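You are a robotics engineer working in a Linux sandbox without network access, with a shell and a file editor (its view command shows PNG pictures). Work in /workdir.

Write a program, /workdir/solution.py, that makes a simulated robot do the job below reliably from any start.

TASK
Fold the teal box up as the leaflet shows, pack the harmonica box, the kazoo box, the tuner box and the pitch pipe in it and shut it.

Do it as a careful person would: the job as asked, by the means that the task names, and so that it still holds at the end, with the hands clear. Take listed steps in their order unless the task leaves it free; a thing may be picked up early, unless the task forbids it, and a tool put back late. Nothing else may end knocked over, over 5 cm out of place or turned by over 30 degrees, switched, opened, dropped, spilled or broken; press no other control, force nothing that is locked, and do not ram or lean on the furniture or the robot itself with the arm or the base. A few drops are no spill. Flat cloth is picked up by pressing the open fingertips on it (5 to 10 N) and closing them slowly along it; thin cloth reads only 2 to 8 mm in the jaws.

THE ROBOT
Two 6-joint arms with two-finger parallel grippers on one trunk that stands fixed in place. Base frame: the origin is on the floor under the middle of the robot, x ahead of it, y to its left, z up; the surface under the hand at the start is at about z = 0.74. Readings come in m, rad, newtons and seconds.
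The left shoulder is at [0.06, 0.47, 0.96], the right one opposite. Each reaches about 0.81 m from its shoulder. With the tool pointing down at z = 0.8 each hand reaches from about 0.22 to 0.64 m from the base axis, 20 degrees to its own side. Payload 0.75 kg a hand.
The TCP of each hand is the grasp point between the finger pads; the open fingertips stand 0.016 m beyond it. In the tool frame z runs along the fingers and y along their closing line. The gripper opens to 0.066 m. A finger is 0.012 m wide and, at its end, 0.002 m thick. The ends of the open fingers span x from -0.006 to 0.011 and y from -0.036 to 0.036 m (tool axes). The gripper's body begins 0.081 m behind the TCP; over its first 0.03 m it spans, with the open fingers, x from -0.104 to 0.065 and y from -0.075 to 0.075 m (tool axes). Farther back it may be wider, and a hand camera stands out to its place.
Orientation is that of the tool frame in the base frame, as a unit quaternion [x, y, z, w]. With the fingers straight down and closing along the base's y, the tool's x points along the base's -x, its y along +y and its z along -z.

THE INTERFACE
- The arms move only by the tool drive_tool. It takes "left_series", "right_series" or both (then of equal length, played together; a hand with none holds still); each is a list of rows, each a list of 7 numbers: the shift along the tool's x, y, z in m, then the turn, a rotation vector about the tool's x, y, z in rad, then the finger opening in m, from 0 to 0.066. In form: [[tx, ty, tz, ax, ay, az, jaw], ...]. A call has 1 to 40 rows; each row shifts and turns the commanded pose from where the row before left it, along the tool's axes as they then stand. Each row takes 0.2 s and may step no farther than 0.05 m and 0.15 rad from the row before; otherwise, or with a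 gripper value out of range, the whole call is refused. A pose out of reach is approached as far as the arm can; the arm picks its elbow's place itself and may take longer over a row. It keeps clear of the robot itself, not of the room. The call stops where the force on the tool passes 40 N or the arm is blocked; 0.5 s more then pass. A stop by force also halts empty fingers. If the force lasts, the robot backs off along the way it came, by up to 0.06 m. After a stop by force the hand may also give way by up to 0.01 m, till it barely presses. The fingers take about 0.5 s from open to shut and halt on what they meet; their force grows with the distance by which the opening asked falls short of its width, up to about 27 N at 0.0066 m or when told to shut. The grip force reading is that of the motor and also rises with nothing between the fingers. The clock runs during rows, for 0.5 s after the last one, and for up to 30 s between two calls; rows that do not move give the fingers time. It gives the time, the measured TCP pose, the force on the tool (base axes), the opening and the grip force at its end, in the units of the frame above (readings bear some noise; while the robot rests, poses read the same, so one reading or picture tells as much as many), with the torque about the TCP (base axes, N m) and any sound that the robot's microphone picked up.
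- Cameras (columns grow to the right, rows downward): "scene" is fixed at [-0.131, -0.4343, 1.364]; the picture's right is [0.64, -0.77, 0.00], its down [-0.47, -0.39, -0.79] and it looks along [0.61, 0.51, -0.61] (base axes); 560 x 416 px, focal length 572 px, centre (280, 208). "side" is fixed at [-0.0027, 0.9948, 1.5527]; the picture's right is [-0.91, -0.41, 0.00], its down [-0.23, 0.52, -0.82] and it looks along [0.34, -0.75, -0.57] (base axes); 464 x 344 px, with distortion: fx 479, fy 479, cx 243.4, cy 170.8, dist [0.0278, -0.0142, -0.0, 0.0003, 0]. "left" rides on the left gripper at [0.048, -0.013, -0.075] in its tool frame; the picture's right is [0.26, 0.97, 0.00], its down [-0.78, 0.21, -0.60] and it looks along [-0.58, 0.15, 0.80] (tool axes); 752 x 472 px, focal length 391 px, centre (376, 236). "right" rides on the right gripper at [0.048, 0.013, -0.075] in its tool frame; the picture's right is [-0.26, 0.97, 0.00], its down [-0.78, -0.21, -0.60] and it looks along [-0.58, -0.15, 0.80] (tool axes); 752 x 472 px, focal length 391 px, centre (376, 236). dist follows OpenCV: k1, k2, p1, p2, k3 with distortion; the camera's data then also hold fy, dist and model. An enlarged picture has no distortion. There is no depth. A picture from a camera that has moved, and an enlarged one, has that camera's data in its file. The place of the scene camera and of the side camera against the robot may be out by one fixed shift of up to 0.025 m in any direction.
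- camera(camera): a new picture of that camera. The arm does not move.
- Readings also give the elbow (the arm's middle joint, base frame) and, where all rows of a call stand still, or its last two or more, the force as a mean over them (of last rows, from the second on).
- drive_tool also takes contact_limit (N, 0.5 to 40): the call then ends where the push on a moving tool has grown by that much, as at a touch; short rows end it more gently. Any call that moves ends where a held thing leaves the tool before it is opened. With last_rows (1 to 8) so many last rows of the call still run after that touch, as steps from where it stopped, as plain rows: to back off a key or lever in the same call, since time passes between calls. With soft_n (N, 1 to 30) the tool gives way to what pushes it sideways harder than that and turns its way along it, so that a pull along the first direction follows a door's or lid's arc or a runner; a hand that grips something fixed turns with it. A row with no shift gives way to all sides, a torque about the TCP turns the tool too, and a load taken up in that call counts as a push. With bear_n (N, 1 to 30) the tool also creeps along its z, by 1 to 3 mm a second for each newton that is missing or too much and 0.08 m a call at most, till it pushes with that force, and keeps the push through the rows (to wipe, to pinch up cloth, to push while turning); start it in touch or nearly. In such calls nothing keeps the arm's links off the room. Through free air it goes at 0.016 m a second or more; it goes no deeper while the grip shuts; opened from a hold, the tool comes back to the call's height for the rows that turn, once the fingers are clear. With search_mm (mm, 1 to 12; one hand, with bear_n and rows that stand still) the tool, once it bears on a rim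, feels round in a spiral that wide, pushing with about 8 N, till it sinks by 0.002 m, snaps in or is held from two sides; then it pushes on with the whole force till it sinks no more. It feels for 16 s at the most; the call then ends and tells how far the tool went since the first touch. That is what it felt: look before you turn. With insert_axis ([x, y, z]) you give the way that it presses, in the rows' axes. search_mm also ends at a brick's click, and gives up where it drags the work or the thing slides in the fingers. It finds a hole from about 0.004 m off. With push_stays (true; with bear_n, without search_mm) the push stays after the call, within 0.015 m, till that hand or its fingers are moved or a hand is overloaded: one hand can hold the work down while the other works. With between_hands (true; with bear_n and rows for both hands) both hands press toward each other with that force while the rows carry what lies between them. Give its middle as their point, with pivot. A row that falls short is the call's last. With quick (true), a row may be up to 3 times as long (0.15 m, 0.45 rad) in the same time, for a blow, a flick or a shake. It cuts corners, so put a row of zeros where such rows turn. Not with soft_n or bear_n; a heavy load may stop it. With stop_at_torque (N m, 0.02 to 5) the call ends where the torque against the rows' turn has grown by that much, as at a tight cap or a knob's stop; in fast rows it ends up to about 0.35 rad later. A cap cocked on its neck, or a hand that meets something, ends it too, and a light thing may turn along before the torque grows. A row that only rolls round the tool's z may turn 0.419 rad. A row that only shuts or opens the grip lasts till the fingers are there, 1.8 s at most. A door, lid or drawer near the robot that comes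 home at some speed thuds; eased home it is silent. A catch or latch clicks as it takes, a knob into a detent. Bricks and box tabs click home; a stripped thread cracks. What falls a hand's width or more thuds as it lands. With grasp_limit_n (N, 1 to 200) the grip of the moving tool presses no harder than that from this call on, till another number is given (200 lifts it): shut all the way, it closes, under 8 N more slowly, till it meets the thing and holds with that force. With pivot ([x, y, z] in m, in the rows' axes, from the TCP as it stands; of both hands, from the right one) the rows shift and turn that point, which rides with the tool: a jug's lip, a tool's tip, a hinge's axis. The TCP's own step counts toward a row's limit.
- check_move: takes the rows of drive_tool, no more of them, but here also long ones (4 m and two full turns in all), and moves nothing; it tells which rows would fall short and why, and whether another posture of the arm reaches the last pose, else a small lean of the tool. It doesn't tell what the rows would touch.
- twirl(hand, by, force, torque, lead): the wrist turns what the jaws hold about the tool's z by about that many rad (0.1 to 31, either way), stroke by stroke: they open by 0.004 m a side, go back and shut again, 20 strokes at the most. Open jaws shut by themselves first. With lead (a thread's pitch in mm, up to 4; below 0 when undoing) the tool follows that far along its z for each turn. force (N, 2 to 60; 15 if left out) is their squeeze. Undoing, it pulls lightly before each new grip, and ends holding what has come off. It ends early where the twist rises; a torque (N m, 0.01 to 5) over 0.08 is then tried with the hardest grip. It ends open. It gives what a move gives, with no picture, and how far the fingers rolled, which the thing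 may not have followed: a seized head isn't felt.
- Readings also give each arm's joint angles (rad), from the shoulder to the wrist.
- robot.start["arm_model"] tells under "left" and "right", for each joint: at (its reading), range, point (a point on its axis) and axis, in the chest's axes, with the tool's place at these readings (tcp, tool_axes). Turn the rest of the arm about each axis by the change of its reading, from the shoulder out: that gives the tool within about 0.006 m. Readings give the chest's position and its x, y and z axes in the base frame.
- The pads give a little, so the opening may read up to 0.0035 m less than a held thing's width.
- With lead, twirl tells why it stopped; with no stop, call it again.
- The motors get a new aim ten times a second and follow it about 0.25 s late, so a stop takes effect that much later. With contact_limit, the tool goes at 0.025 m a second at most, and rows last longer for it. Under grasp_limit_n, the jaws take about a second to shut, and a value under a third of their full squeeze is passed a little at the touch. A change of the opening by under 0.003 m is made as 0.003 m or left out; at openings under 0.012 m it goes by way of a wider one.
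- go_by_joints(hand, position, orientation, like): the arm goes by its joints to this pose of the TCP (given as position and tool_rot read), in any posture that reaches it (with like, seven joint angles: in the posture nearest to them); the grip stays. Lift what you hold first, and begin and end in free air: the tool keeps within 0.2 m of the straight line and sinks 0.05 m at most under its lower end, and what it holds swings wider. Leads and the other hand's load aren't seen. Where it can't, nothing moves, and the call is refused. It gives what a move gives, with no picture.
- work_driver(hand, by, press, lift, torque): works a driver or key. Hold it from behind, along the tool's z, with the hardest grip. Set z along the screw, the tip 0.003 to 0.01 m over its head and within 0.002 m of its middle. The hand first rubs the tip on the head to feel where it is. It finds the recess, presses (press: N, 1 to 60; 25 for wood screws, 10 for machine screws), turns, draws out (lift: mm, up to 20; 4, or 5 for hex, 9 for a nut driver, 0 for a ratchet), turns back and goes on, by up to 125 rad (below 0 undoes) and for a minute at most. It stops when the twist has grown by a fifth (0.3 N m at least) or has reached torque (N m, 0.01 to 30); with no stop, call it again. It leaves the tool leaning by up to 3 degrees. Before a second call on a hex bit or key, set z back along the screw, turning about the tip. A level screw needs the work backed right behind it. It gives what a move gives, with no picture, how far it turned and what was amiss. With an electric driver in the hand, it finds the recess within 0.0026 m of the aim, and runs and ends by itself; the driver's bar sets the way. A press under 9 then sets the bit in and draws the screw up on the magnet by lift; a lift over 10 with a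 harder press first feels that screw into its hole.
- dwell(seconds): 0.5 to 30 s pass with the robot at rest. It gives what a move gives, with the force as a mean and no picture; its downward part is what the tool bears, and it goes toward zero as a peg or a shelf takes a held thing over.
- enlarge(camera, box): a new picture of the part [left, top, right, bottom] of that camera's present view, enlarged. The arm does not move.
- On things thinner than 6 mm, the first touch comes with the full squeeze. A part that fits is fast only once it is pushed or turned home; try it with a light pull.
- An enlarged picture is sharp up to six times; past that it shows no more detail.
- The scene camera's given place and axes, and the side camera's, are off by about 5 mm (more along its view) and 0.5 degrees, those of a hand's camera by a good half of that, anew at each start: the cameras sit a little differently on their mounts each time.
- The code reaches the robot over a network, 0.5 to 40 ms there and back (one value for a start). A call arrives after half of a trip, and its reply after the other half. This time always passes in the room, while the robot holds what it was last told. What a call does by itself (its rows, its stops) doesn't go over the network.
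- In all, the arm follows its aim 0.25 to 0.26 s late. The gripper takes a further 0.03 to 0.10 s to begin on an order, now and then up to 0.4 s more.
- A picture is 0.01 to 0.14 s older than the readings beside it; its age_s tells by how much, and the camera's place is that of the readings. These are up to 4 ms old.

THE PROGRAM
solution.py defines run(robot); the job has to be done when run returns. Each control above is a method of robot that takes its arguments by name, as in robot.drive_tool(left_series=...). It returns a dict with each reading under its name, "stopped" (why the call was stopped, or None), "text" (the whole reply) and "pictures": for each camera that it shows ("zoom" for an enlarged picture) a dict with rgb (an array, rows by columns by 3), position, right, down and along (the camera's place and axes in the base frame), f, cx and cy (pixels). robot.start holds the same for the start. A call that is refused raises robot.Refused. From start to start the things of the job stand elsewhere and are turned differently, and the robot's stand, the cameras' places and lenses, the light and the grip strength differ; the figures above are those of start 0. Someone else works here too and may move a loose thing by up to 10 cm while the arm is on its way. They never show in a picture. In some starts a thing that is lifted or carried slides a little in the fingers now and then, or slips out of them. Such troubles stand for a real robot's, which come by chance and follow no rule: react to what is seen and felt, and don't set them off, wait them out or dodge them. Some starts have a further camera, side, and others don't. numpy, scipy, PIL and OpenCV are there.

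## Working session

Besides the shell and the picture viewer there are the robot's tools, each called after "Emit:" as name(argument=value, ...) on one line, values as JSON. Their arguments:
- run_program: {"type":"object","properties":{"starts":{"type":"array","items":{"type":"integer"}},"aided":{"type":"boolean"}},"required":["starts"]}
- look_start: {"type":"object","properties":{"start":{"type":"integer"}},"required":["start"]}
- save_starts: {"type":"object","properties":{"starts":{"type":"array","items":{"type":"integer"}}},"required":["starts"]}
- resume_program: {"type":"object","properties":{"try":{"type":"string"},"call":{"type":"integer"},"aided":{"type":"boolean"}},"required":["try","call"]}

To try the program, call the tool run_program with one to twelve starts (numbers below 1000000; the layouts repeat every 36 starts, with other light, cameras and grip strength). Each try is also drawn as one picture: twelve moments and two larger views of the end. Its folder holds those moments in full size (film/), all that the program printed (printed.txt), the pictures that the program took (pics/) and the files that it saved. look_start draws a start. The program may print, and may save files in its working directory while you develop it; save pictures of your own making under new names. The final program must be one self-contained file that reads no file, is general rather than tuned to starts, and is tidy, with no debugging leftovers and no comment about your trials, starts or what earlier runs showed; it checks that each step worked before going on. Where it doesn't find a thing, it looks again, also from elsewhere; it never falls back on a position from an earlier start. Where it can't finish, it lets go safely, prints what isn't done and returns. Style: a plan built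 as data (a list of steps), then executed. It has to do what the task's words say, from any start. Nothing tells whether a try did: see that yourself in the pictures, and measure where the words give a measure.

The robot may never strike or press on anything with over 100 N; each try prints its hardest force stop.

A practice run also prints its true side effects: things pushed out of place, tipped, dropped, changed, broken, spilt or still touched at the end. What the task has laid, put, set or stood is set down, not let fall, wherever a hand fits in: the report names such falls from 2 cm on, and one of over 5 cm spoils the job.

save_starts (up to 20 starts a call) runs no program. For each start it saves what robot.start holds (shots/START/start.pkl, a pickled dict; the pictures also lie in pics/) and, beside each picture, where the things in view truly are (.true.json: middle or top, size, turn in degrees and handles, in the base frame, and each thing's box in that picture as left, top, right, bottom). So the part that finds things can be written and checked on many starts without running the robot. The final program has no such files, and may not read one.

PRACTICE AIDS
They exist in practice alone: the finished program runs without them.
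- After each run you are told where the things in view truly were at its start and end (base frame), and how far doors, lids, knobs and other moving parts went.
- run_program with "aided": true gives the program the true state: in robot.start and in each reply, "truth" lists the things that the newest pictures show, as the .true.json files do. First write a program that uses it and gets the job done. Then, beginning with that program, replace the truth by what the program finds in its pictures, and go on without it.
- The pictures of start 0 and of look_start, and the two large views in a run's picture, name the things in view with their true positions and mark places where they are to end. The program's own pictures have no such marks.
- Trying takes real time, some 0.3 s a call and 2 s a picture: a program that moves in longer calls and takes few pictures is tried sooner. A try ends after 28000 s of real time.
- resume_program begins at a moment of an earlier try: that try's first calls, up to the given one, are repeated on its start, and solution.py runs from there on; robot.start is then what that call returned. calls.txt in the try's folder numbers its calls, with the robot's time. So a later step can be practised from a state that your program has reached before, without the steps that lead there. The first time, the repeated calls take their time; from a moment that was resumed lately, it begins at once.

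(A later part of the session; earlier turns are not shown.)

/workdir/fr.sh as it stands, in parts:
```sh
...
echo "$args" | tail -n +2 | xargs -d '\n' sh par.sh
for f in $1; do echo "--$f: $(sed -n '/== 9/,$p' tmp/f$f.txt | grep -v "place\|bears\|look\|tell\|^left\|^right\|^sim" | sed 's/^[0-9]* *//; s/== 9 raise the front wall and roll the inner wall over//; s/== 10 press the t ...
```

```bash
cd /workdir; for s in 11 15; do echo "#### $s"; sed -n '/== 8/,$p' runs/050_start$s/log.txt | cut -c1-170 | head -48; done
```

```text
#### 11
463 == 8 bend the inner wall box 374,195,1 LS=81 RS=85 LF=76 RF=77 LB=-6 RB=-13 
468 look38 l 178/193 | IW=-0~0.5 sd0.9 err -3,2,-0 
    touch z 0.5 press 22 F 26 u -0.1 gap 57.8 of 59.1 grip 8
489   fold 38 WT=25 IW=18 gap 55.1 of 56.4
496 look39 l 191/199 box 371,198,0 WT=6 IW=2 | IW=8~0.5 sd0.9 err -2,2,0 
    touch z 0.0 press 20 F 22 u 0.8 gap 59.7 of 59.4 grip 8
519   fold 54 WT=29 IW=30 gap 53.2 of 56.6
526 look40 l 154/161 WT=9 IW=10 | IW=18~0.4 sd0.9 err -2,3,0 
526 == 9 raise the front wall and roll the inner wall over box 370,200,0 LS=81 RS=85 LF=76 RF=77 LB=-6 RB=-12 WT=9 IW=10 
    place [0.375 0.195] 0 cost 0 slack [59, 59]
531 look41 l 112/113 | LS=81~0.2 sd0.6 err -2,3,0 
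543 look42 l 109/109 box 377,191,0 | LS=81~0.3 sd1.1 err -1,4,-0 
548 look43 l 165/186 | FW=0~0.3 IW=19~1.1 sd0.8 err -2,4,0 
558   bears left z 6.5 push 23 F [-1. -2. 24.]
568   up 14,37 FW=14 WT=26 IW=26 r F[ 1 -1 -9] miss[ 3 -2  3]
570   up 42,36 RS=82 FW=43 r F[ -6 -15   3] miss[ 4 -4 -1]
571   up 16,20 FW=17 WT=12 IW=12 r F[1 3 6] miss[ 0 -1  0]
576   up 41,36 FW=51 RF=80 WT=18 IW=17 r F[ -7 -14   4] miss[3 2 2]
578   up 88,36 LS=76 RS=79 FW=93 LF=102 RF=105 WT=22 r F[ -7 -14   6] miss[1 0 1]
580   up 87,55 LF=109 RF=118 WT=32 IW=25 r F[ -5 -12  10] miss[0 1 1]
581   up 84,84 LS=79 RF=110 WT=48 r F[-3 -7 17] miss[0 1 6]
590 look44 l 42/42 LF=105 RF=106 IW=22 |  sd2.4 err -2,5,-0 IW+30 LS+7 LF-14 RF-15
591   freed r F[4 9 1] miss[1 0 2]
596   above RF=104 r F[4 7 0] miss[ 1 -1  3]
597   taken LS=82 RS=82 WT=52 IW=35 gap 41.4 l F[ 6 -5 10] miss[1 0 4] r F[3 7 0] miss[ 1 -1  3]
605   eased LF=102 IW=39 gap 41.8
609   down box 372,205,0 LS=87 RS=87 FW=89 LF=90 RF=90 IW=111 z 6.5
609   curl gap 24.7
613   curl box 379,197,0 tilt2 WT=58 IW=121 gap 8.4
614   seat gap 14.8
616   seat gap 14.1
618   seat box 377,200,-1 gap 14.1
    tell [np.int64(-120), np.int64(-152), np.int64(-143), np.int64(-186)]
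628 look46 l BAD 0/152 box 256,214,-10 tilt8 | FW=90~2.0 sd3.8 err 120,-16,10 
632 look47 l BAD 12/170 box 187,76,34 tilt5 | FW=90~11.5 sd2.6 err 189,122,-34 
638 look48 l BAD 1/211 box 220,303,-35 tilt5 BW=-3 | FW=90~11.5 sd3.8 err 156,-105,35 
spot box [ 0.12  -0.012  0.   ] 32 0.371
646 look52 l BAD 19/158 box 322,97,31 tilt6 BW=1 | FW=90~1.2 sd5.9 err 174,89,1 
646 TROUBLE tilt6 close_front:1349 | inspect:832 Failed('cannot make out the front wall')
659 look53 l BAD 1/122 box 388,328,-33 tilt4 |  sd19.4 err 108,-142,65 
662 look54 l BAD 5/223 box 282,223,-3 tilt4 |  sd8.4 err 214,-37,35 
668 look55 l BAD 7/184 box 445,445,-68 tilt4 |  sd20.0 err 51,-259,100 
spot box [ 0.15 -0.15  0.  ] -40 0.221
677 look59 l BAD 14/247 box 470,215,-37 tilt8 |  sd1.8 err 176,-179,29 
677 TROUBLE tilt8 inspect:832 Failed('cannot make out the box')
691 look60 l BAD 13/178 box 493,212,-35 tilt13 |  sd2.4 err 153,-176,27 
695 look61 l BAD 30/177 box 338,109,0 tilt19 |  sd1.9 err 308,-73,-8 
700 look62 l BAD 8/258 box 573,332,-70 tilt8 |  sd7.9 err 73,-296,62 
#### 15
476 == 8 bend the inner wall box 377,197,1 LS=82 RS=84 LF=77 RF=77 LB=-8 RB=-10 
481 look38 l 188/193 | IW=-0~0.5 sd0.9 err -8,1,1 
    touch z 0.2 press 17 F 23 u 0.1 gap 59.6 of 59.7 grip 9
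503   fold 38 box 376,200,1 WT=19 IW=19 gap 48.5 of 58.0
509 look39 l 182/186 WT=5 IW=4 | IW=9~0.5 sd0.9 err -8,2,0 
    touch z 0.0 press 18 F 25 u 0.4 gap 57.3 of 57.5 grip 6
531   fold 53 WT=22 IW=36 gap 51.8 of 55.1
538 look40 l 166/171 box 375,203,1 WT=7 IW=14 | IW=20~0.4 sd0.9 err -9,2,0 
538 == 9 raise the front wall and roll the inner wall over box 375,203,1 LS=82 RS=84 LF=77 RF=77 LB=-8 RB=-10 WT=7 IW=14 
    place [0.375 0.195] 0 cost 0 slack [59, 59]
543 look41 l 114/115 | LS=82~0.2 sd0.6 err -9,2,0 
556 look42 l 136/140 box 383,192,1 | LS=81~0.3 sd1.2 err -7,1,-0 
561 look43 l 181/213 | FW=-0~0.3 IW=21~1.1 sd0.9 err -8,1,-0 
570   bears left z 5.5 push 23 F [-2. -1. 24.]
581   up 13,39 FW=17 WT=19 IW=28 r F[-1 -2 -9] miss[0 0 2]
583   up 42,38 FW=42 r F[ -7 -16   1] miss[ 3 -1  0]
585   up 16,22 FW=18 WT=9 IW=15 r F[2 4 4] miss[0 0 0]
589   up 41,38 RS=80 FW=48 WT=14 IW=21 r F[ -7 -15   3] miss[3 1 0]
591   up 88,38 LS=77 FW=91 LF=94 RF=94 WT=17 IW=24 r F[ -7 -12   8] miss[ 2  0 -1]
592   up 87,55 LF=104 RF=105 WT=21 IW=29 r F[-6 -9 11] miss[0 1 1]
594   up 84,84 LS=80 FW=87 LF=97 RF=96 WT=47 IW=36 r F[-4 -8 17] miss[ 0 -1  4]
603 look44 l 37/39 FW=90 WT=41 IW=27 |  sd2.5 err -7,4,-0 IW+33 LS+6
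604   freed r F[-1 -1  0] miss[0 0 4]
608   above box 386,191,1 FW=87 LF=92 RF=91 WT=43 IW=30 r F[3 6 2] miss[ 3 -1  5]
610   taken LS=83 RS=83 FW=91 LF=96 RF=96 WT=50 IW=46 gap 41.8 l F[ 3 -3  7] miss[ 1  1 -1] r F[3 5 1] miss[ 3 -1  5]
618   eased IW=53 gap 41.4
   STOP stopped in row 7 (left hand): the held thing left the tool; the commanded pose is now the measured one
   STOP stopped in row 6 (left hand): the held thing left the tool; the commanded pose is now the measured one
624   down box 383,200,0 LS=87 RS=87 LF=90 RF=90 IW=111 z 9.3
624   curl gap 27.4
   STOP stopped in row 1 (left hand): the held thing left the tool; the commanded pose is now the measured one
629   curl box 387,197,0 tilt2 WT=58 IW=121 gap 8.5
631   seat gap 14.8
633   seat box 384,197,0 gap 14.4
635   seat WT=60 gap 14.1
    tell [np.int64(-118), np.int64(-149), np.int64(-141), np.int64(-184)]
646 look46 l BAD 0/152 box 263,210,-8 tilt7 | FW=90~2.0 sd3.9 err 113,-15,9 
650 look47 l BAD 3/150 box 196,73,34 tilt5 | FW=90~11.5 sd3.4 err 180,122,-33 
655 look48 l BAD 2/212 box 226,295,-35 tilt5 BW=-3 WT=58 | FW=90~11.5 sd3.9 err 150,-100,36 
spot box [-0.138  0.03   0.   ] -32 0.269
662 look52 l BAD 48/192 box 119,303,-46 tilt12 LB=9 | FW=90~1.7 sd3.3 err 119,-78,15 LB-18
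662 TROUBLE tilt12 close_front:1349 | inspect:832 Failed('cannot make out the front wall')
    astray left [  7.036 -16.92   11.744]
674 look53 l BAD 2/198 box 197,388,-58 tilt13 LB=2 LID=-25 |  sd20.1 err 41,-163,27 LID+25 LB-10
    cannot look Unreachable('no place to look from')
678 look54 l BAD 0/270 box 294,479,-96 tilt15 |  sd21.5 err -56,-254,65 LB-10
spot box [0.09  0.006 0.   ] -16 0.323
686 look58 l BAD 9/220 box 206,417,-51 tilt14 |  sd7.0 err 122,-186,4 LB-10
```

```bash
cd /workdir; for d in runs/048_start* runs/050_start*; do echo "${d#runs/}: $(sed -n '/== 8/,/== 10/p' $d/log.txt | grep "fold 38\|  up \|taken\|eased\| down \|== 9" | sed 's/^[0-9]* *//; s/== 9 raise the front wall and roll the inner wall over//; s/ [LR][BSF]=-*[0-9]*//g; s/ [lr] F\[[^]]*\] miss\[[^]]*\]//g; s/box [-0-9,]*//; s/gap.*//' | head -12| tr '\n' ';' | tr -s ' ')"; done | grep -v ': $'
```

```text
048_start1: fold 38 WT=26 IW=16 ; WT=16 ;up 14,38 FW=15 WT=37 IW=12 ;up 42,37 FW=40 ;up 16,21 FW=16 WT=18 IW=4 ;up 41,37 FW=45 WT=28 IW=8 ;up 88,37 FW=89 ;up 87,55 WT=35 ;up 84,84 FW=92 WT=40 IW=14 ;taken FW=83 WT=93 ;eased WT=90 IW=10 ;down FW=89 WT=98 IW=60 z 14.4;
048_start13: fold 38 WT=26 IW=14 ; WT=15 ;up 13,34 FW=14 WT=38 IW=10 ;up 42,33 FW=42 ;up 16,17 FW=17 WT=18 IW=1 ;up 41,33 FW=47 WT=28 IW=5 ;up 88,33 FW=92 ;up 87,55 WT=43 IW=9 ;up 84,84 FW=86 WT=95 ;taken WT=98 IW=13 ;eased WT=93 IW=7 ;down FW=89 WT=98 IW=60 z 9.7;
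048_start3: fold 38 WT=28 IW=15 ; WT=16 ;up 13,35 FW=16 WT=37 IW=9 ;up 42,34 FW=42 ;up 16,18 FW=18 WT=19 IW=2 ;up 41,34 FW=48 WT=28 IW=5 ;up 88,34 FW=91 ;up 87,55 WT=38 IW=8 ;up 84,84 FW=82 WT=94 ;taken ;eased FW=87 ;down WT=97 IW=61 z 8.8;
048_start4: fold 38 WT=28 IW=14 ; WT=16 ;up 14,34 FW=14 WT=40 IW=11 ;up 42,33 FW=41 ;up 16,17 FW=17 WT=19 IW=1 ;up 41,33 FW=46 WT=29 IW=5 ;up 88,33 FW=91 ;up 87,55 WT=39 IW=8 ;up 84,84 FW=84 WT=95 ;taken IW=11 ;eased IW=8 ;down FW=89 WT=97 IW=61 z 10.0;
048_start5: fold 38 WT=27 IW=15 ; WT=16 ;up 13,37 FW=10 WT=37 IW=11 ;up 42,36 FW=35 WT=40 ;up 16,20 FW=12 WT=19 IW=3 ;up 41,36 FW=43 WT=33 IW=8 ;up 88,36 FW=90 ;up 87,55 WT=40 ;up 84,84 FW=83 WT=93 IW=13 ;taken ;eased FW=80 WT=83 IW=9 ;down FW=89 WT=97 IW=56 z 21.4;
048_start6: fold 38 WT=26 IW=15 ; WT=16 ;up 14,38 FW=16 WT=37 IW=12 ;up 42,37 FW=41 ;up 16,21 FW=17 WT=18 IW=4 ;up 41,37 FW=48 WT=27 IW=7 ;up 88,37 FW=92 WT=30 ;up 87,55 WT=39 IW=11 ;up 84,84 FW=84 WT=94 ;taken IW=15 ;eased IW=12 ;down FW=89 WT=97 IW=60 z 10.2;
048_start7: fold 38 WT=23 IW=20 ; WT=8 IW=12 ;up 14,38 FW=16 WT=22 IW=29 ;up 42,37 FW=41 ;up 16,21 FW=17 WT=10 IW=14 ;up 41,37 FW=48 WT=16 IW=20 ;up 88,37 FW=91 ;up 87,55 WT=24 IW=28 ;up 84,84 FW=89 WT=48 IW=36 ;taken FW=86 WT=81 ;eased WT=60 IW=25 ;down tilt7 WT=72 IW=56 z 43.5;
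048_start8: fold 38 WT=26 IW=13 ; WT=16 ;up 14,34 FW=10 WT=41 IW=11 ;up 42,33 FW=39 ;up 16,17 FW=14 WT=23 IW=3 ;up 41,33 FW=45 WT=31 IW=5 ;up 88,33 FW=91 ;up 87,55 WT=41 IW=10 ;up 84,84 FW=84 WT=88 IW=26 ;taken ;eased IW=20 ;down FW=89 WT=97 IW=61 z 11.3;
048_start9: fold 38 WT=24 IW=14 ; WT=16 ;up 14,38 FW=13 WT=40 IW=13 ;up 42,37 FW=39 ;up 16,21 FW=16 WT=20 IW=4 ;up 41,37 FW=48 WT=29 IW=7 ;up 88,37 FW=92 ;up 87,55 WT=40 IW=10 ;up 84,84 FW=84 WT=94 ;taken IW=14 ;eased IW=11 ;down FW=89 WT=97 IW=61 z 9.3;
050_start1: fold 38 WT=27 IW=15 ; WT=13 ;up 14,31 FW=13 WT=34 IW=8;up 42,30 FW=38;up 16,14 FW=15 WT=19 IW=1;up 41,30 FW=45 WT=29 IW=5;up 88,30 FW=88;up 87,55 FW=92 WT=36 IW=10;up 84,84 FW=82 WT=94;taken ;eased FW=86 WT=93 ;down FW=89 WT=95 IW=64 z 12.9;
050_start10: fold 38 WT=27 IW=15 ; WT=16 ;up 14,36 FW=13 WT=41 IW=13;up 42,35 FW=42 WT=38;up 16,19 FW=18 WT=20 IW=4;up 41,35 FW=49 WT=29 IW=6;up 88,35 FW=92;up 87,55 WT=39 IW=10;up 84,84 FW=83 WT=93;taken ;eased FW=86 ;down FW=89 WT=97 IW=61 z 11.3;
050_start11: fold 38 WT=25 IW=18 ; WT=9 IW=10 ;up 14,37 FW=14 WT=26 IW=26;up 42,36 FW=43;up 16,20 FW=17 WT=12 IW=12;up 41,36 FW=51 WT=18 IW=17;up 88,36 FW=93 WT=22;up 87,55 WT=32 IW=25;up 84,84 WT=48;taken WT=52 IW=35 ;eased IW=39 ;down FW=89 IW=111 z 6.5;
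050_start14: fold 38 WT=25 IW=19 ; WT=10 IW=12 ;up 13,40 FW=14 WT=26 IW=26;up 42,39 FW=42;up 16,23 FW=16 WT=12 IW=13;up 41,39 FW=48 WT=19 IW=18;up 88,39 FW=93 WT=22;up 87,55 WT=29 IW=25;up 84,84 FW=86 WT=74 IW=32;taken ;eased WT=81 ;down FW=89 WT=97 IW=61 z 14.9;
050_start15: fold 38 WT=19 IW=19 ; WT=7 IW=14 ;up 13,39 FW=17 WT=19 IW=28;up 42,38 FW=42;up 16,22 FW=18 WT=9 IW=15;up 41,38 FW=48 WT=14 IW=21;up 88,38 FW=91 WT=17 IW=24;up 87,55 WT=21 IW=29;up 84,84 FW=87 WT=47 IW=36;taken FW=91 WT=50 IW=46 ;eased IW=53 ;down IW=111 z 9.3;
050_start18: fold 38 WT=27 IW=14 ; WT=16 ;up 14,35 FW=14 WT=36 IW=8;up 42,34 FW=40;up 16,18 FW=14 WT=20 IW=2;up 41,34 FW=45 WT=29 IW=5;up 88,34 FW=90;up 87,55 WT=36 IW=10;up 84,84 WT=68;taken ;eased FW=88 WT=93 ;down IW=67 z 11.6;
050_start2: fold 38 WT=26 IW=14 ; WT=14 ;up 13,34 FW=14 WT=36 IW=10;up 42,33 FW=40;up 16,17 FW=16 WT=17 IW=1;up 41,33 FW=46 WT=28 IW=6;up 88,33 FW=89;up 87,55 FW=92 WT=35 IW=10;up 84,84 WT=53;taken ;eased FW=90 WT=92 ;down WT=98 IW=59 z 10.3;
050_start43: fold 38 WT=27 IW=15 ; WT=16 ;up 14,36 FW=15 WT=40 IW=12;up 42,35 FW=42;up 16,19 FW=17 WT=20 IW=4;up 41,35 FW=49 WT=28 IW=6;up 88,35 FW=92;up 87,55 WT=40 IW=10;up 84,84 FW=81 WT=93;taken WT=90 ;eased FW=86 WT=93 ;down FW=89 IW=64 z 11.8;
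050_start48: fold 38 WT=26 IW=15 ; WT=16 ;up 14,37 FW=15 WT=37 IW=12;up 42,36 FW=41;up 16,20 FW=15 WT=20 IW=4;up 41,36 FW=46 WT=29 IW=8;up 88,36 FW=90;up 87,55 WT=38 IW=12;up 84,84 WT=71;taken WT=88 ;eased FW=88 ;down WT=98 IW=59 z 13.2;
050_start49: fold 38 WT=23 IW=16 ; WT=14 IW=3 ;up 14,36 FW=13 WT=37 IW=15;up 42,35 FW=41;up 16,19 FW=17 WT=17 IW=5;up 41,35 FW=48 WT=26 IW=9;up 88,35 FW=92;up 87,55 WT=39 IW=13;up 84,84 FW=82 WT=92 IW=16;taken ;eased ;down FW=90 IW=69 z 11.9;
050_start52: fold 38 WT=28 IW=15 ; WT=16 ;up 13,35 FW=8 WT=45 IW=12;up 42,34 FW=36;up 16,18 FW=13 WT=23 IW=2;up 41,34 FW=46 WT=33 IW=5;up 88,34 FW=91;up 87,55 WT=44 IW=9;up 84,84 FW=83 WT=94;taken ;eased ;down FW=90 WT=90 IW=68 z 15.3;
050_start53: fold 38 WT=27 IW=15 ; WT=15 ;up 14,35 FW=11 WT=38 IW=13;up 42,34 FW=41 WT=35;up 16,18 FW=17 WT=18 IW=3;up 41,34 FW=48 WT=27 IW=7;up 88,34 FW=92;up 87,55 WT=34 IW=12;up 84,84 FW=84 WT=83 IW=27;taken ;eased WT=86 IW=19 ;down FW=89 WT=97 IW=61 z 12.5;
```

```bash
cd /workdir; for d in runs/047_start* runs/048_start* runs/050_start*; do echo "${d#runs/}: $(sed -n '/== 8/,/== 9/p' $d/log.txt | grep -v "==" | sed 's/^[0-9]* *//; s/ [LR][BSF]=-*[0-9]*//g; s/box [-0-9,]*//; s/look[0-9]* l [0-9/]*//; s/|.*//; s/touch z [-0-9.]* press//; s/ u [-0-9.]*//' | tr '\n' ';' | tr -s ' ')"; done | grep -v ': $'; sed -n '/== 9/,/== 10/p' runs/050_start14/log.txt | cut -c1-150
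```

```text
047_start0:  ;swung FW=-4 gap 1.8; FW=-1 ;
047_start1:  ;swung gap 1.8; ;
047_start4:  ;swung gap 1.8; ;
048_start1:  ; 20 F 24 gap 60.2 of 60.9 grip 8;fold 38 WT=26 IW=16 gap 57.3 of 58.5; WT=7 IW=-0 ; 16 F 22 gap 59.5 of 59.8 grip 7;fold 53 WT=42 IW=16 gap 54.8 of 56.6; WT=16 IW=2 ;
048_start13:  ; 16 F 23 gap 58.5 of 60.5 grip 8;fold 38 WT=26 IW=14 gap 52.4 of 57.0; WT=7 IW=-1 ; 17 F 23 gap 59.4 of 60.5 grip 8;fold 53 WT=40 IW=14 gap 51.2 of 56.5; WT=15 IW=-1 ;
048_start3:  ; 18 F 27 gap 58.0 of 59.2 grip 9;fold 38 WT=28 IW=15 gap 55.6 of 56.6; WT=7 IW=-1 ; 14 F 22 gap 59.6 of 60.3 grip 7;fold 52 WT=42 IW=13 gap 53.4 of 56.8; WT=16 IW=-1 ;
048_start4:  ; 15 F 24 gap 59.8 of 61.1 grip 9;fold 38 WT=28 IW=14 gap 55.4 of 58.2; WT=8 IW=-1 ; 18 F 27 gap 56.4 of 58.1 grip 8;fold 51 WT=40 IW=14 gap 51.5 of 54.6; WT=16 IW=-1 ;
048_start5:  ; 16 F 21 gap 60.6 of 61.9 grip 9;fold 38 WT=27 IW=15 gap 57.8 of 58.8; WT=7 IW=-0 ; 15 F 21 gap 60.1 of 60.8 grip 5;fold 54 WT=41 IW=15 gap 53.9 of 57.0; WT=16 IW=1 ;
048_start6:  ; 16 F 20 gap 61.8 of 63.4 grip 10;fold 38 WT=26 IW=15 gap 55.9 of 59.9; WT=7 IW=0 ; 20 F 24 gap 59.4 of 61.2 grip 6;fold 54 WT=41 IW=16 gap 53.9 of 56.4; WT=16 IW=2 ;
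048_start7:  ; 20 F 26 gap 59.2 of 61.4 grip 10;fold 38 WT=23 IW=20 gap 56.3 of 57.6; WT=5 IW=4 ; 19 F 22 gap 60.9 of 62.3 grip 7;fold 55 WT=26 IW=35 gap 55.1 of 57.4; WT=8 IW=12 ;
048_start8:  ; 15 F 25 gap 61.2 of 62.4 grip 9;fold 38 WT=26 IW=13 gap 52.4 of 59.4; WT=8 IW=-1 ; 16 F 22 gap 59.9 of 61.5 grip 7;fold 54 WT=42 IW=14 gap 53.8 of 56.8; WT=16 IW=-1 ;
048_start9:  ; 18 F 25 gap 59.5 of 60.8 grip 9;fold 38 WT=24 IW=14 gap 50.8 of 57.9; WT=8 IW=1 ; 12 F 19 gap 61.7 of 62.7 grip 8;fold 57 WT=42 IW=16 gap 52.4 of 57.7; WT=16 IW=2 ;
050_start1:  ; 14 F 20 gap 59.5 of 61.4 grip 8;fold 38 WT=27 IW=15 gap 56.8 of 57.9; WT=7 IW=-1 ; 18 F 22 gap 60.5 of 60.9 grip 9;fold 52 WT=42 IW=14 gap 55.5 of 57.5; WT=13 IW=-2 ;
050_start10:  ; 18 F 23 gap 61.6 of 62.6 grip 9;fold 38 WT=27 IW=15 gap 58.6 of 59.7; WT=7 IW=-1 ; 18 F 23 gap 60.6 of 61.5 grip 7;fold 53 WT=41 IW=16 gap 55.4 of 57.5; WT=16 IW=1 ;
050_start11:  ; 22 F 26 gap 57.8 of 59.1 grip 8;fold 38 WT=25 IW=18 gap 55.1 of 56.4; WT=6 IW=2 ; 20 F 22 gap 59.7 of 59.4 grip 8;fold 54 WT=29 IW=30 gap 53.2 of 56.6; WT=9 IW=10 ;
050_start14:  ; 17 F 21 gap 58.3 of 60.7 grip 10;fold 38 WT=25 IW=19 gap 55.7 of 56.9; WT=6 IW=3 ; 17 F 20 gap 62.5 of 63.2 grip 7;fold 57 WT=31 IW=33 gap 55.4 of 58.2; WT=10 IW=12 ;
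050_start15:  ; 17 F 23 gap 59.6 of 59.7 grip 9;fold 38 WT=19 IW=19 gap 48.5 of 58.0; WT=5 IW=4 ; 18 F 25 gap 57.3 of 57.5 grip 6;fold 53 WT=22 IW=36 gap 51.8 of 55.1; WT=7 IW=14 ;
050_start18:  ; 13 F 21 gap 61.7 of 63.1 grip 9;fold 38 WT=27 IW=14 gap 56.2 of 59.8; WT=8 IW=-1 ; 18 F 25 gap 59.9 of 60.5 grip 5;fold 54 WT=42 IW=13 gap 53.2 of 56.8; WT=16 IW=-1 ;
050_start2:  ; 15 F 23 gap 60.0 of 60.2 grip 8;fold 38 WT=26 IW=14 gap 54.8 of 58.3; WT=7 IW=-1 ; 16 F 24 gap 60.2 of 60.2 grip 8;fold 52 WT=37 IW=12 gap 49.0 of 57.2; WT=14 IW=-1 ;
050_start43:  ; 17 F 23 gap 60.5 of 62.0 grip 9;fold 38 WT=27 IW=15 gap 57.6 of 58.8; WT=7 IW=-1 ; 18 F 22 gap 60.5 of 61.9 grip 8;fold 53 WT=42 IW=15 gap 55.4 of 57.4; WT=16 IW=1 ;
050_start48:  ; 16 F 23 gap 60.2 of 60.6 grip 9;fold 38 WT=26 IW=15 gap 53.7 of 58.5; WT=7 IW=-0 ; 18 F 21 gap 61.5 of 61.9 grip 7;fold 56 WT=42 IW=16 gap 54.0 of 57.7; WT=16 IW=1 ;
050_start49:  ; 17 F 21 gap 61.0 of 62.9 grip 8;fold 38 WT=23 IW=16 gap 52.6 of 59.2; WT=7 IW=2 ; 20 F 22 gap 58.3 of 59.0 grip 6;fold 53 WT=39 IW=18 gap 54.0 of 55.8; WT=14 IW=3 ;
050_start52:  ; 17 F 21 gap 60.5 of 62.3 grip 8;fold 38 WT=28 IW=15 gap 57.5 of 58.7; WT=7 IW=-1 ; 15 F 23 gap 57.0 of 59.0 grip 9;fold 51 WT=41 IW=14 gap 53.2 of 55.0; WT=16 IW=-1 ;
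050_start53:  ; 18 F 25 gap 58.2 of 59.0 grip 9;fold 38 WT=27 IW=15 gap 55.1 of 56.8; WT=7 IW=-0 ; 18 F 25 gap 57.2 of 57.6 grip 7;fold 52 WT=39 IW=15 gap 52.0 of 55.2; WT=15 IW=1 ;
563 == 9 raise the front wall and roll the inner wall over box 373,198,-1 LS=83 RS=85 LF=76 RF=76 LB=-8 RB=-12 WT=10 IW=12 
    place [0.375 0.195] 0 cost 0 slack [60, 58]
568 look44 l 109/111 | LS=83~0.2 sd0.6 err -5,2,1 
583 look45 l 132/134 box 378,192,-1 | LS=83~0.3 sd1.3 err -4,1,1 
587 look46 l 165/217 | FW=-0~0.3 IW=22~1.1 sd0.7 err -5,1,1 
598   bears left z 5.9 push 23 F [-1.  0. 24.]
609   up 13,40 FW=14 WT=26 IW=26 r F[ 0 -3 -9] miss[ 4 -1  1]
610   up 42,39 RS=82 FW=42 r F[ -6 -15   3] miss[ 4 -2 -1]
612   up 16,23 FW=16 WT=12 IW=13 r F[2 2 4] miss[ 0 -1 -3]
617   up 41,39 LS=80 FW=48 WT=19 IW=18 r F[ -7 -12   4] miss[ 3 -1  1]
619   up 88,39 LS=77 RS=78 FW=93 LF=102 RF=103 WT=22 r F[ -6 -13   8] miss[1 1 0]
620   up 87,55 LF=106 RF=109 WT=29 IW=25 r F[-5 -9 11] miss[0 1 1]
622   up 84,84 LS=87 RS=87 FW=86 LF=93 RF=92 WT=74 IW=32 r F[-3 -5 11] miss[-1 -2 -1]
631 look47 l 37/48 FW=80 LF=89 RF=89 WT=85 IW=24 |  sd2.4 err -5,-2,1 IW-9
632   freed r F[ 2  5 -1] miss[-1  1  3]
637   above r F[ 2  5 -1] miss[-1  1  4]
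639   taken gap 40.5 l F[-2  2  4] miss[-1 -2  2] r F[ 3  4 -1] miss[-1  1  4]
647   eased WT=81 gap 40.5
   STOP stopped in row 15 (left hand): the held thing left the tool; the commanded pose is now the measured one
651   down box 376,195,0 LS=90 RS=90 FW=89 WT=97 IW=61 z 14.9
651   curl gap 25.3
654   curl box 386,186,1 WT=70 IW=110 gap 9.0
   SOUND heard: click, click
656   seat WT=81 IW=99 gap 14.3
    tell [np.int64(85), np.int64(-56), np.int64(-54), np.int64(-48)]
666 look49 l 156/158 box 386,189,1 | FW=90~0.8 sd0.7 err -5,2,1 
666 == 10 press the tabs home box 386,189,1 LS=89 RS=90 FW=90 LF=90 RF=90 LB=-8 RB=-11 WT=81 IW=98 
```

```bash
cd /workdir; echo "#### 48"; sed -n '/== 11/,/== 13/p;/== 16/,$p' runs/050_start48/log.txt | cut -c1-200 | head -90
```

```text
#### 48
743 == 11 turn the left back ear in box 378,240,1 LS=90 RS=90 FW=89 LF=90 RF=90 LB=-10 RB=-6 WT=94 IW=85 
    place [0.42  0.135] 4 cost 18 slack [56, 37]
748 look54 l 141/156 | LS=90~0.2 sd0.6 err 0,-2,-1 
761 look55 l 145/154 box 419,135,4 | LS=90~0.3 sd1.2 err -0,1,-0 
764 look56 l 181/195 | LB=-10~0.3 sd0.7 err -1,-0,0 
772   bears tilt1 right z 50.1 push 17 F [-4. -5. 22.]
782   swept box 419,132,4 LB=168 
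794 look57 l 183/192 LB=86 | LB=86~0.6 sd0.8 err -1,-1,-0 
794 == 12 turn the right back ear in box 419,132,4 LS=90 RS=90 FW=89 LF=90 RF=90 LB=86 RB=-6 WT=95 IW=84 
798 look58 l 104/110 | RB=-6~0.5 sd0.7 err -1,-2,-0 
808   bears tilt1 right z 53.5 push 17 F [ 1.  0. 21.]
819   swept tilt1 RB=170 
831 look59 l 123/130 RB=87 | RB=88~0.6 sd0.8 err -2,-1,-1 
831 == 13 fold the left wing box 419,131,4 LS=90 RS=90 FW=89 LF=90 RF=90 LB=86 RB=87 WT=95 IW=84 
1159 == 16 raise the back wall box 399,140,1 LS=90 RS=90 FW=89 LF=90 RF=90 LB=86 RB=87 WT=95 IW=84 FL=56 LW=90 RW=95 
    place [0.33 0.18] -15 cost 345 slack [-10, -10, -9, 41]
1164 look76 l 164/170 | LS=89~0.4 sd0.6 err -1,-1,-0 
1177 look77 l 152/184 box 331,182,-15 | LS=89~0.4 sd0.7 err -1,-2,-1 
1182 look78 l 165/169 | FL=56~0.7 sd0.7 err -1,-2,-1 
1192   bears tilt2 right z 53.5 push 17 F [ 3. 11. 21.]
1200   lifted tilt4 LID=13 FL=45 gap 2.0
1204   lowered tilt3 LID=-0 FL=55 
1213   upright box 330,179,-15 tilt2 LID=10 
    tell [np.int64(180), np.int64(176), np.int64(182), np.int64(175)]
1233 look80 r 205/221 BW=30 LID=-0 | BW=27~1.3 LID=3~1.7 sd1.2 err 1,-0,-1 
1233 == 17 pack the harmonica box box 330,178,-15 LS=90 RS=90 FW=89 BW=30 LF=90 RF=90 LB=86 RB=87 WT=95 IW=84 FL=55 LW=90 RW=95 
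    place [0.33 0.18] -15 cost 345 slack [-10, -10, -9, 41]
1239 look81 l 286/294 |  sd0.8 err -1,-1,-1 
   spot83 harmonica box cell 4 merit 0.97 err [-4. -5.] -1 z 0.759 tilt 0
   spot83 harmonica box cell 4 merit 1.30 err [-4. -5.] -1 z 0.759 tilt 0
   spot83 harmonica box cell 4 merit 0.74 err [-12.  -5.] -1 z 0.759 tilt 0
   spot84 harmonica box cell 4 merit 1.03 err [-4. -5.] -1 z 0.759 tilt 0
   spot84 harmonica box cell 1 merit 0.97 err [-5. -4.] -1 z 0.759 tilt 0
1258   gripped tilt 35 gap 33.3 grip 26
1264 look85 l 241/278 |  sd0.9 err -0,-2,-1 
   spot86 harmonica box cell 4 merit 0.82 err [3. 8.] -2 z 0.754 tilt 0
   spot86 harmonica box cell 1 merit 0.69 err [ 5. 10.] 0 z 0.754 tilt 0
   spot87 harmonica box cell 4 merit 0.83 err [7. 9.] 0 z 0.754 tilt 0
   spot87 harmonica box cell 1 merit 0.72 err [6. 9.] 0 z 0.754 tilt 0
1285 TROUBLE box 335,183,-14 pack:1702 | grip_for:1646 Failed('it is out of reach')
1302 look88 l 184/210 |  sd0.8 err -1,-3,-1 
    place [0.33  0.175] -15 cost 342 slack [-6, -6, -4, 45]
1310 look89 l 266/277 |  sd0.7 err -1,-2,-1 
   spot90 harmonica box cell 4 merit 0.82 err [10. 13.] 0 z 0.754 tilt 0
   spot90 harmonica box cell 1 merit 0.70 err [6. 8.] -2 z 0.754 tilt 0
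1316 TROUBLE pack:1702 | grip_for:1646 Failed('it is out of reach')
1333 look91 l 183/210 |  sd0.8 err -1,-2,-1 
    place [0.33  0.175] -15 cost 340 slack [-6, -6, -4, 45]
1340 look92 l 270/278 |  sd0.7 err -1,-2,-1 
   spot93 harmonica box cell 4 merit 0.81 err [ 6. 12.] -2 z 0.754 tilt 0
   spot93 harmonica box cell 1 merit 0.71 err [5. 8.] -2 z 0.754 tilt 0
1346 TROUBLE pack:1702 | grip_for:1646 Failed('it is out of reach')
1364 look94 l 179/206 |  sd0.8 err -0,-3,-1 
    place [0.33  0.175] -15 cost 344 slack [-6, -6, -4, 45]
1371 look95 l 266/274 |  sd0.7 err -1,-3,-1 
   spot96 harmonica box cell 4 merit 0.80 err [5. 8.] -2 z 0.754 tilt 0
   spot96 harmonica box cell 1 merit 0.70 err [5. 7.] -2 z 0.754 tilt 0
   spot97 harmonica box cell 4 merit 0.81 err [5. 6.] -1 z 0.754 tilt 0
   spot97 harmonica box cell 1 merit 0.71 err [4. 7.] -2 z 0.754 tilt 0
1388 TROUBLE pack:1702 | grip_for:1646 Failed('it is out of reach')
FAILED run:1898 | carry_out:1792 Failed(Failed('it is out of reach'))
1402 == END box 336,185,-15 LS=90 RS=90 FW=89 BW=29 LF=90 RF=90 LB=86 RB=87 WT=93 IW=86 FL=55 LW=90 RW=95 
left [-4.5 -1.9 -0.7 27.   3.7 14.8 -3.5 -0.4 -1.   3.4  3.2  0. ]
right [-34.7  -7.2   7.1  49.9  53.3 -37.6  -1.1  -2.2  -0.1  -6.3   2.3  -0.1]
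```

```bash
cd /workdir; echo "#### 53"; sed -n '/== 20/,$p' runs/050_start53/log.txt | cut -c1-180 | head -100
```

```text
#### 53
1445 == 20 pack the pitch pipe box 362,135,-19 LS=89 RS=90 FW=89 BW=30 LF=90 RF=90 LB=89 RB=88 WT=93 IW=86 FL=56 LW=89 RW=94 
    place [0.36  0.135] -20 cost 49 slack [15, 17, 18, 69]
1447 look107 l 267/281 |  sd0.8 err 2,2,-0 
   spot109 pitch pipe cell 4 merit 0.55 err [-2.  2.] 24 z 0.757 tilt 0
   spot109 pitch pipe cell 4 merit 0.46 err [-282.  -26.] 24 z 0.757 tilt 0
   spot109 pitch pipe cell 4 merit 1.11 err [-2.  2.] 24 z 0.757 tilt 0
   spot110 pitch pipe cell 4 merit 1.08 err [-2.  2.] -28 z 0.757 tilt 0
   spot110 pitch pipe cell 1 merit 0.91 err [2. 1.] -28 z 0.757 tilt 0
1465   gripped tilt 14 gap 45.8 grip 33
1470 look111 l 252/282 |  sd0.9 err 0,2,-0 
   spot112 pitch pipe cell 4 merit 0.98 err [3. 2.] -31 z 0.752 tilt 0
   spot112 pitch pipe cell 1 merit 0.64 err [2. 3.] -31 z 0.752 tilt 0
1480 == 21 see that all is packed box 362,135,-20 LS=89 RS=90 FW=89 BW=30 LF=90 RF=90 LB=89 RB=88 WT=93 IW=86 FL=56 LW=89 RW=94 
    place [0.36  0.135] -20 cost 49 slack [15, 17, 18, 69]
1482 look113 r 126/130 |  sd1.3 err 0,2,1 
   spot114 harmonica box cell 3 merit 0.48 err [9. 2.] 9 z 0.754 tilt 0
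   spot114 kazoo box cell 3 merit 0.69 err [1. 2.] -4 z 0.754 tilt 0
   spot114 tuner box cell 3 merit 1.06 err [2. 3.] 1 z 0.754 tilt 0
   spot114 pitch pipe cell 3 merit 0.99 err [2. 3.] -27 z 0.752 tilt 0
1488 == 22 shut the lid box 362,135,-20 LS=89 RS=90 FW=89 BW=30 LF=90 RF=90 LB=89 RB=88 WT=93 IW=86 FL=56 LW=89 RW=94 
    place [0.36  0.135] -20 cost 49 slack [15, 17, 18, 69]
1490 look115 r 190/206 | BW=29~0.6 LID=1~0.7 sd1.3 err 0,1,1 
1504   bears right z 52.0 push 17 F [ 1.  0. 21.]
1514   over LID=53 
1524   both BW=90 LID=59 FL=70 
1528   behind BW=88 
1531   tuck BW=90 FL=123 left 83.6 miss [-4.1 -5.4 -2.3]
1533   tuck LID=77 left 81.9 miss [-3.4 -5.4 -2.3]
1536   opened LID=79 FL=96 
1538   pressed BW=87 LID=87 FL=91 tip [-17.8 -36.8  63.7]
    tell [np.int64(111), np.int64(-119), np.int64(-102), np.int64(5), np.int64(109)]
1560 look117 r 131/139 | LID=87~1.0 sd1.2 err 1,3,-0 LW+7
1564 TROUBLE shut_lid:1558 Failed('the lid stands open')
1567 look118 l 130/166 |  sd0.8 err 1,1,-0 LW+9
    place [0.36  0.135] -20 cost 49 slack [15, 17, 18, 69]
1575 look119 r 89/91 | BW=87~0.4 LID=87~0.4 sd1.2 err 2,2,-0 LW+9
1586   behind 
1592   pressed box 359,128,-19 tip [-18.5 -37.7  63.4]
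    tell [np.int64(103), np.int64(-116), np.int64(-46), np.int64(1), np.int64(109)]
1614 look121 r 149/164 | LID=87~1.0 sd1.2 err 1,4,0 LW+7
1618 TROUBLE shut_lid:1558 Failed('the lid stands open')
1621 look122 l 129/166 |  sd1.1 err 1,2,0 LW+8
    place [0.36  0.135] -20 cost 49 slack [15, 17, 18, 69]
1629 look123 r 87/89 | BW=87~0.4 LID=86~0.5 sd1.2 err 2,2,0 LW+7
1641   behind 
1646   pressed box 358,123,-18 tip [-16.8 -38.7  62.9]
    tell [np.int64(99), np.int64(-134), np.int64(-46), np.int64(-9), np.int64(95)]
1668 look125 r 131/154 | LID=87~1.0 sd1.2 err 2,3,-0 LW+8
1674 TROUBLE shut_lid:1558 Failed('the lid stands open')
1677 look126 l 131/167 |  sd0.8 err 3,4,-0 LW+9
    place [0.36  0.135] -20 cost 49 slack [15, 17, 18, 69]
1685 look127 r 71/87 | BW=87~0.4 LID=86~0.4 sd1.2 err 2,3,-0 LW+9
1698   behind 
1704   pressed tip [-19.3 -37.5  63. ]
    tell [np.int64(100), np.int64(-80), np.int64(-77), np.int64(-8), np.int64(95)]
1726 look129 r 108/114 | LID=87~1.0 sd1.2 err 2,3,0 
1731 TROUBLE shut_lid:1558 Failed('the lid stands open')
FAILED run:1898 | carry_out:1792 Failed(Failed('the lid stands open'))
1731 == END box 357,121,-18 LS=90 RS=90 FW=89 BW=87 LF=90 RF=90 LB=89 RB=89 WT=92 IW=87 LID=86 FL=91 LW=88 RW=92 
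left [ 18.7  -3.2   5.2 -59.2 -10.5  38.9   0.6   0.1  -1.4  -1.    1.8  -0.6]
right [ -6.4   2.3  -6.   24.1  -7.1 -25.8  -0.3  -1.2  -0.3  -4.2  -4.8  -0.3]
```

```bash
cd /workdir; ls runs/050_start53/pics | tail -22 | tr '\n' ' '; ls runs/050_start53/film; sed -n '/== 13/,/== 14/p;/== 16/,/== 20/p' runs/050_start53/log.txt | grep -v "spot" | cut -c1-150; cat mont.py
```

```text
756_left.json 756_left.png 762_left.json 762_left.png 766_left.json 766_left.png 818_left.json 818_left.png 824_left.json 824_left.png 853_left.json 853_left.png 882_left.json 882_left.png 886_left.json 886_left.png 906_left.json 906_left.png 910_left.json 910_left.png 965_left.json 965_left.png 00_0s.png
01_49s.png
02_103s.png
03_160s.png
04_248s.png
05_383s.png
06_584s.png
07_731s.png
08_902s.png
09_1111s.png
10_1451s.png
11_1731s.png
952 == 13 fold the left wing box 438,130,4 LS=90 RS=90 FW=89 LF=90 RF=90 LB=89 RB=89 WT=92 IW=87 
956 look68 l 140/146 | LW=-0~0.7 sd0.8 err -0,4,-0 
    touch z -0.6 press 24 F 23 u -0.9 gap 58.5 of 59.8 grip 10
975   fold 38 LW=37 gap 55.1 of 55.7
982 look69 l 125/128 LW=14 | LW=13~1.0 sd1.0 err 1,4,-0 
    touch z -0.2 press 25 F 23 u -0.9 gap 58.0 of 58.8 grip 8
   STOP stopped in row 11 (left hand): the force on the tool passed its limit at 40 N (the readings are from after the
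997   fold 75 box 435,131,4 LW=64 gap 48.1 of 47.2
1005 look70 l 126/129 box 438,130,3 LW=31 | LW=32~0.6 sd1.0 err 2,3,-0 
    touch z -0.2 press 26 F 23 u -1.5 gap 56.7 of 58.0 grip 7
1022   fold 108 LW=110 gap 30.7 of 33.4
1029 look71 l 124/127 LW=56 | LW=56~0.5 sd1.0 err 0,3,-0 
1042   laid 166 LW=161 
1051 look72 l 181/186 box 430,131,3 LW=89 | LW=90~0.4 sd1.0 err 2,3,0 
1051 == 14 fold the right wing box 430,131,3 LS=89 RS=89 FW=89 LF=90 RF=90 LB=89 RB=88 WT=92 IW=87 LW=89 
1232 == 16 raise the back wall box 425,137,2 LS=89 RS=89 FW=89 LF=90 RF=90 LB=88 RB=88 WT=92 IW=87 FL=57 LW=89 RW=94 
    place [0.36  0.135] -20 cost 49 slack [15, 17, 18, 69]
1237 look82 l 166/176 | LS=89~0.4 sd0.6 err 0,1,-0 
1250 look83 l 161/179 box 359,134,-20 | LS=89~0.4 sd0.7 err 1,2,0 
1255 look84 l 160/170 | FL=57~0.8 sd0.7 err 1,2,0 
1264   bears tilt1 right z 52.4 push 17 F [ 0.  3. 21.]
1274   lifted tilt1 LID=14 FL=46 gap 1.8
1278   lowered tilt1 LID=-0 FL=56 
1287   upright tilt2 LID=9 
    tell [np.int64(188), np.int64(187), np.int64(188), np.int64(187)]
1308 look86 r 197/220 BW=32 LID=-0 | BW=32~1.0 LID=0~1.2 sd1.3 err 0,2,-0 
1308 == 17 pack the harmonica box box 359,133,-20 LS=90 RS=90 FW=89 BW=32 LF=90 RF=90 LB=89 RB=89 WT=93 IW=86 FL=56 LW=89 RW=94 
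    place [0.36  0.135] -20 cost 49 slack [15, 17, 18, 69]
1314 look87 l 267/274 |  sd0.8 err 0,2,-0 
1333   gripped tilt 29 gap 33.3 grip 33
1338 look91 l 252/280 |  sd0.9 err 1,2,-0 
1359   gripped box 362,135,-19 tilt 39 gap 33.0 grip 33
1362 look93 l 250/273 |  sd0.9 err -0,2,-0 
1373 == 18 pack the kazoo box box 363,135,-19 LS=90 RS=90 FW=89 BW=30 LF=90 RF=90 LB=89 RB=89 WT=93 IW=86 FL=56 LW=89 RW=94 
    place [0.36  0.135] -20 cost 49 slack [15, 17, 18, 69]
1375 look95 l 231/275 |  sd0.8 err -0,2,-0 
1394   gripped tilt 26 gap 28.3 grip 33
1399 look99 l 294/314 |  sd0.9 err 0,2,-0 
1410 == 19 pack the tuner box box 366,135,-19 LS=90 RS=90 FW=89 BW=30 LF=90 RF=90 LB=89 RB=89 WT=93 IW=86 FL=56 LW=89 RW=94 
    place [0.36  0.135] -20 cost 49 slack [15, 17, 18, 69]
1412 look101 l 271/279 |  sd0.8 err -2,2,0 
1430   gripped tilt 29 gap 42.1 grip 33
1436 look105 l 254/283 |  sd0.9 err -1,2,0 
1445 == 20 pack the pitch pipe box 362,135,-19 LS=89 RS=90 FW=89 BW=30 LF=90 RF=90 LB=89 RB=88 WT=93 IW=86 FL=56 LW=89 RW=94 
import sys
from PIL import Image, ImageDraw
def mont(files,out,cols=3,scale=1.0,label=True):
    ims=[Image.open(f).convert('RGB') for f in files]
    if scale!=1: ims=[i.resize((int(i.size[0]*scale),int(i.size[1]*scale)),Image.LANCZOS) for i in ims]
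    W=max(i.size[0] for i in ims);H=max(i.size[1] for i in ims)
    M=Image.new('RGB',(W*cols,H*((len(ims)+cols-1)//cols)))
    for k,i in enumerate(ims):
        if label: ImageDraw.Draw(i).text((3,3),'/'.join(files[k].split('/')[-3:]),fill=(255,255,0))
        M.paste(i,((k%cols)*W,(k//cols)*H))
    M.save(out)
if __name__=='__main__':
    mont(sys.argv[4:],sys.argv[1],int(sys.argv[2]),float(sys.argv[3]))
```

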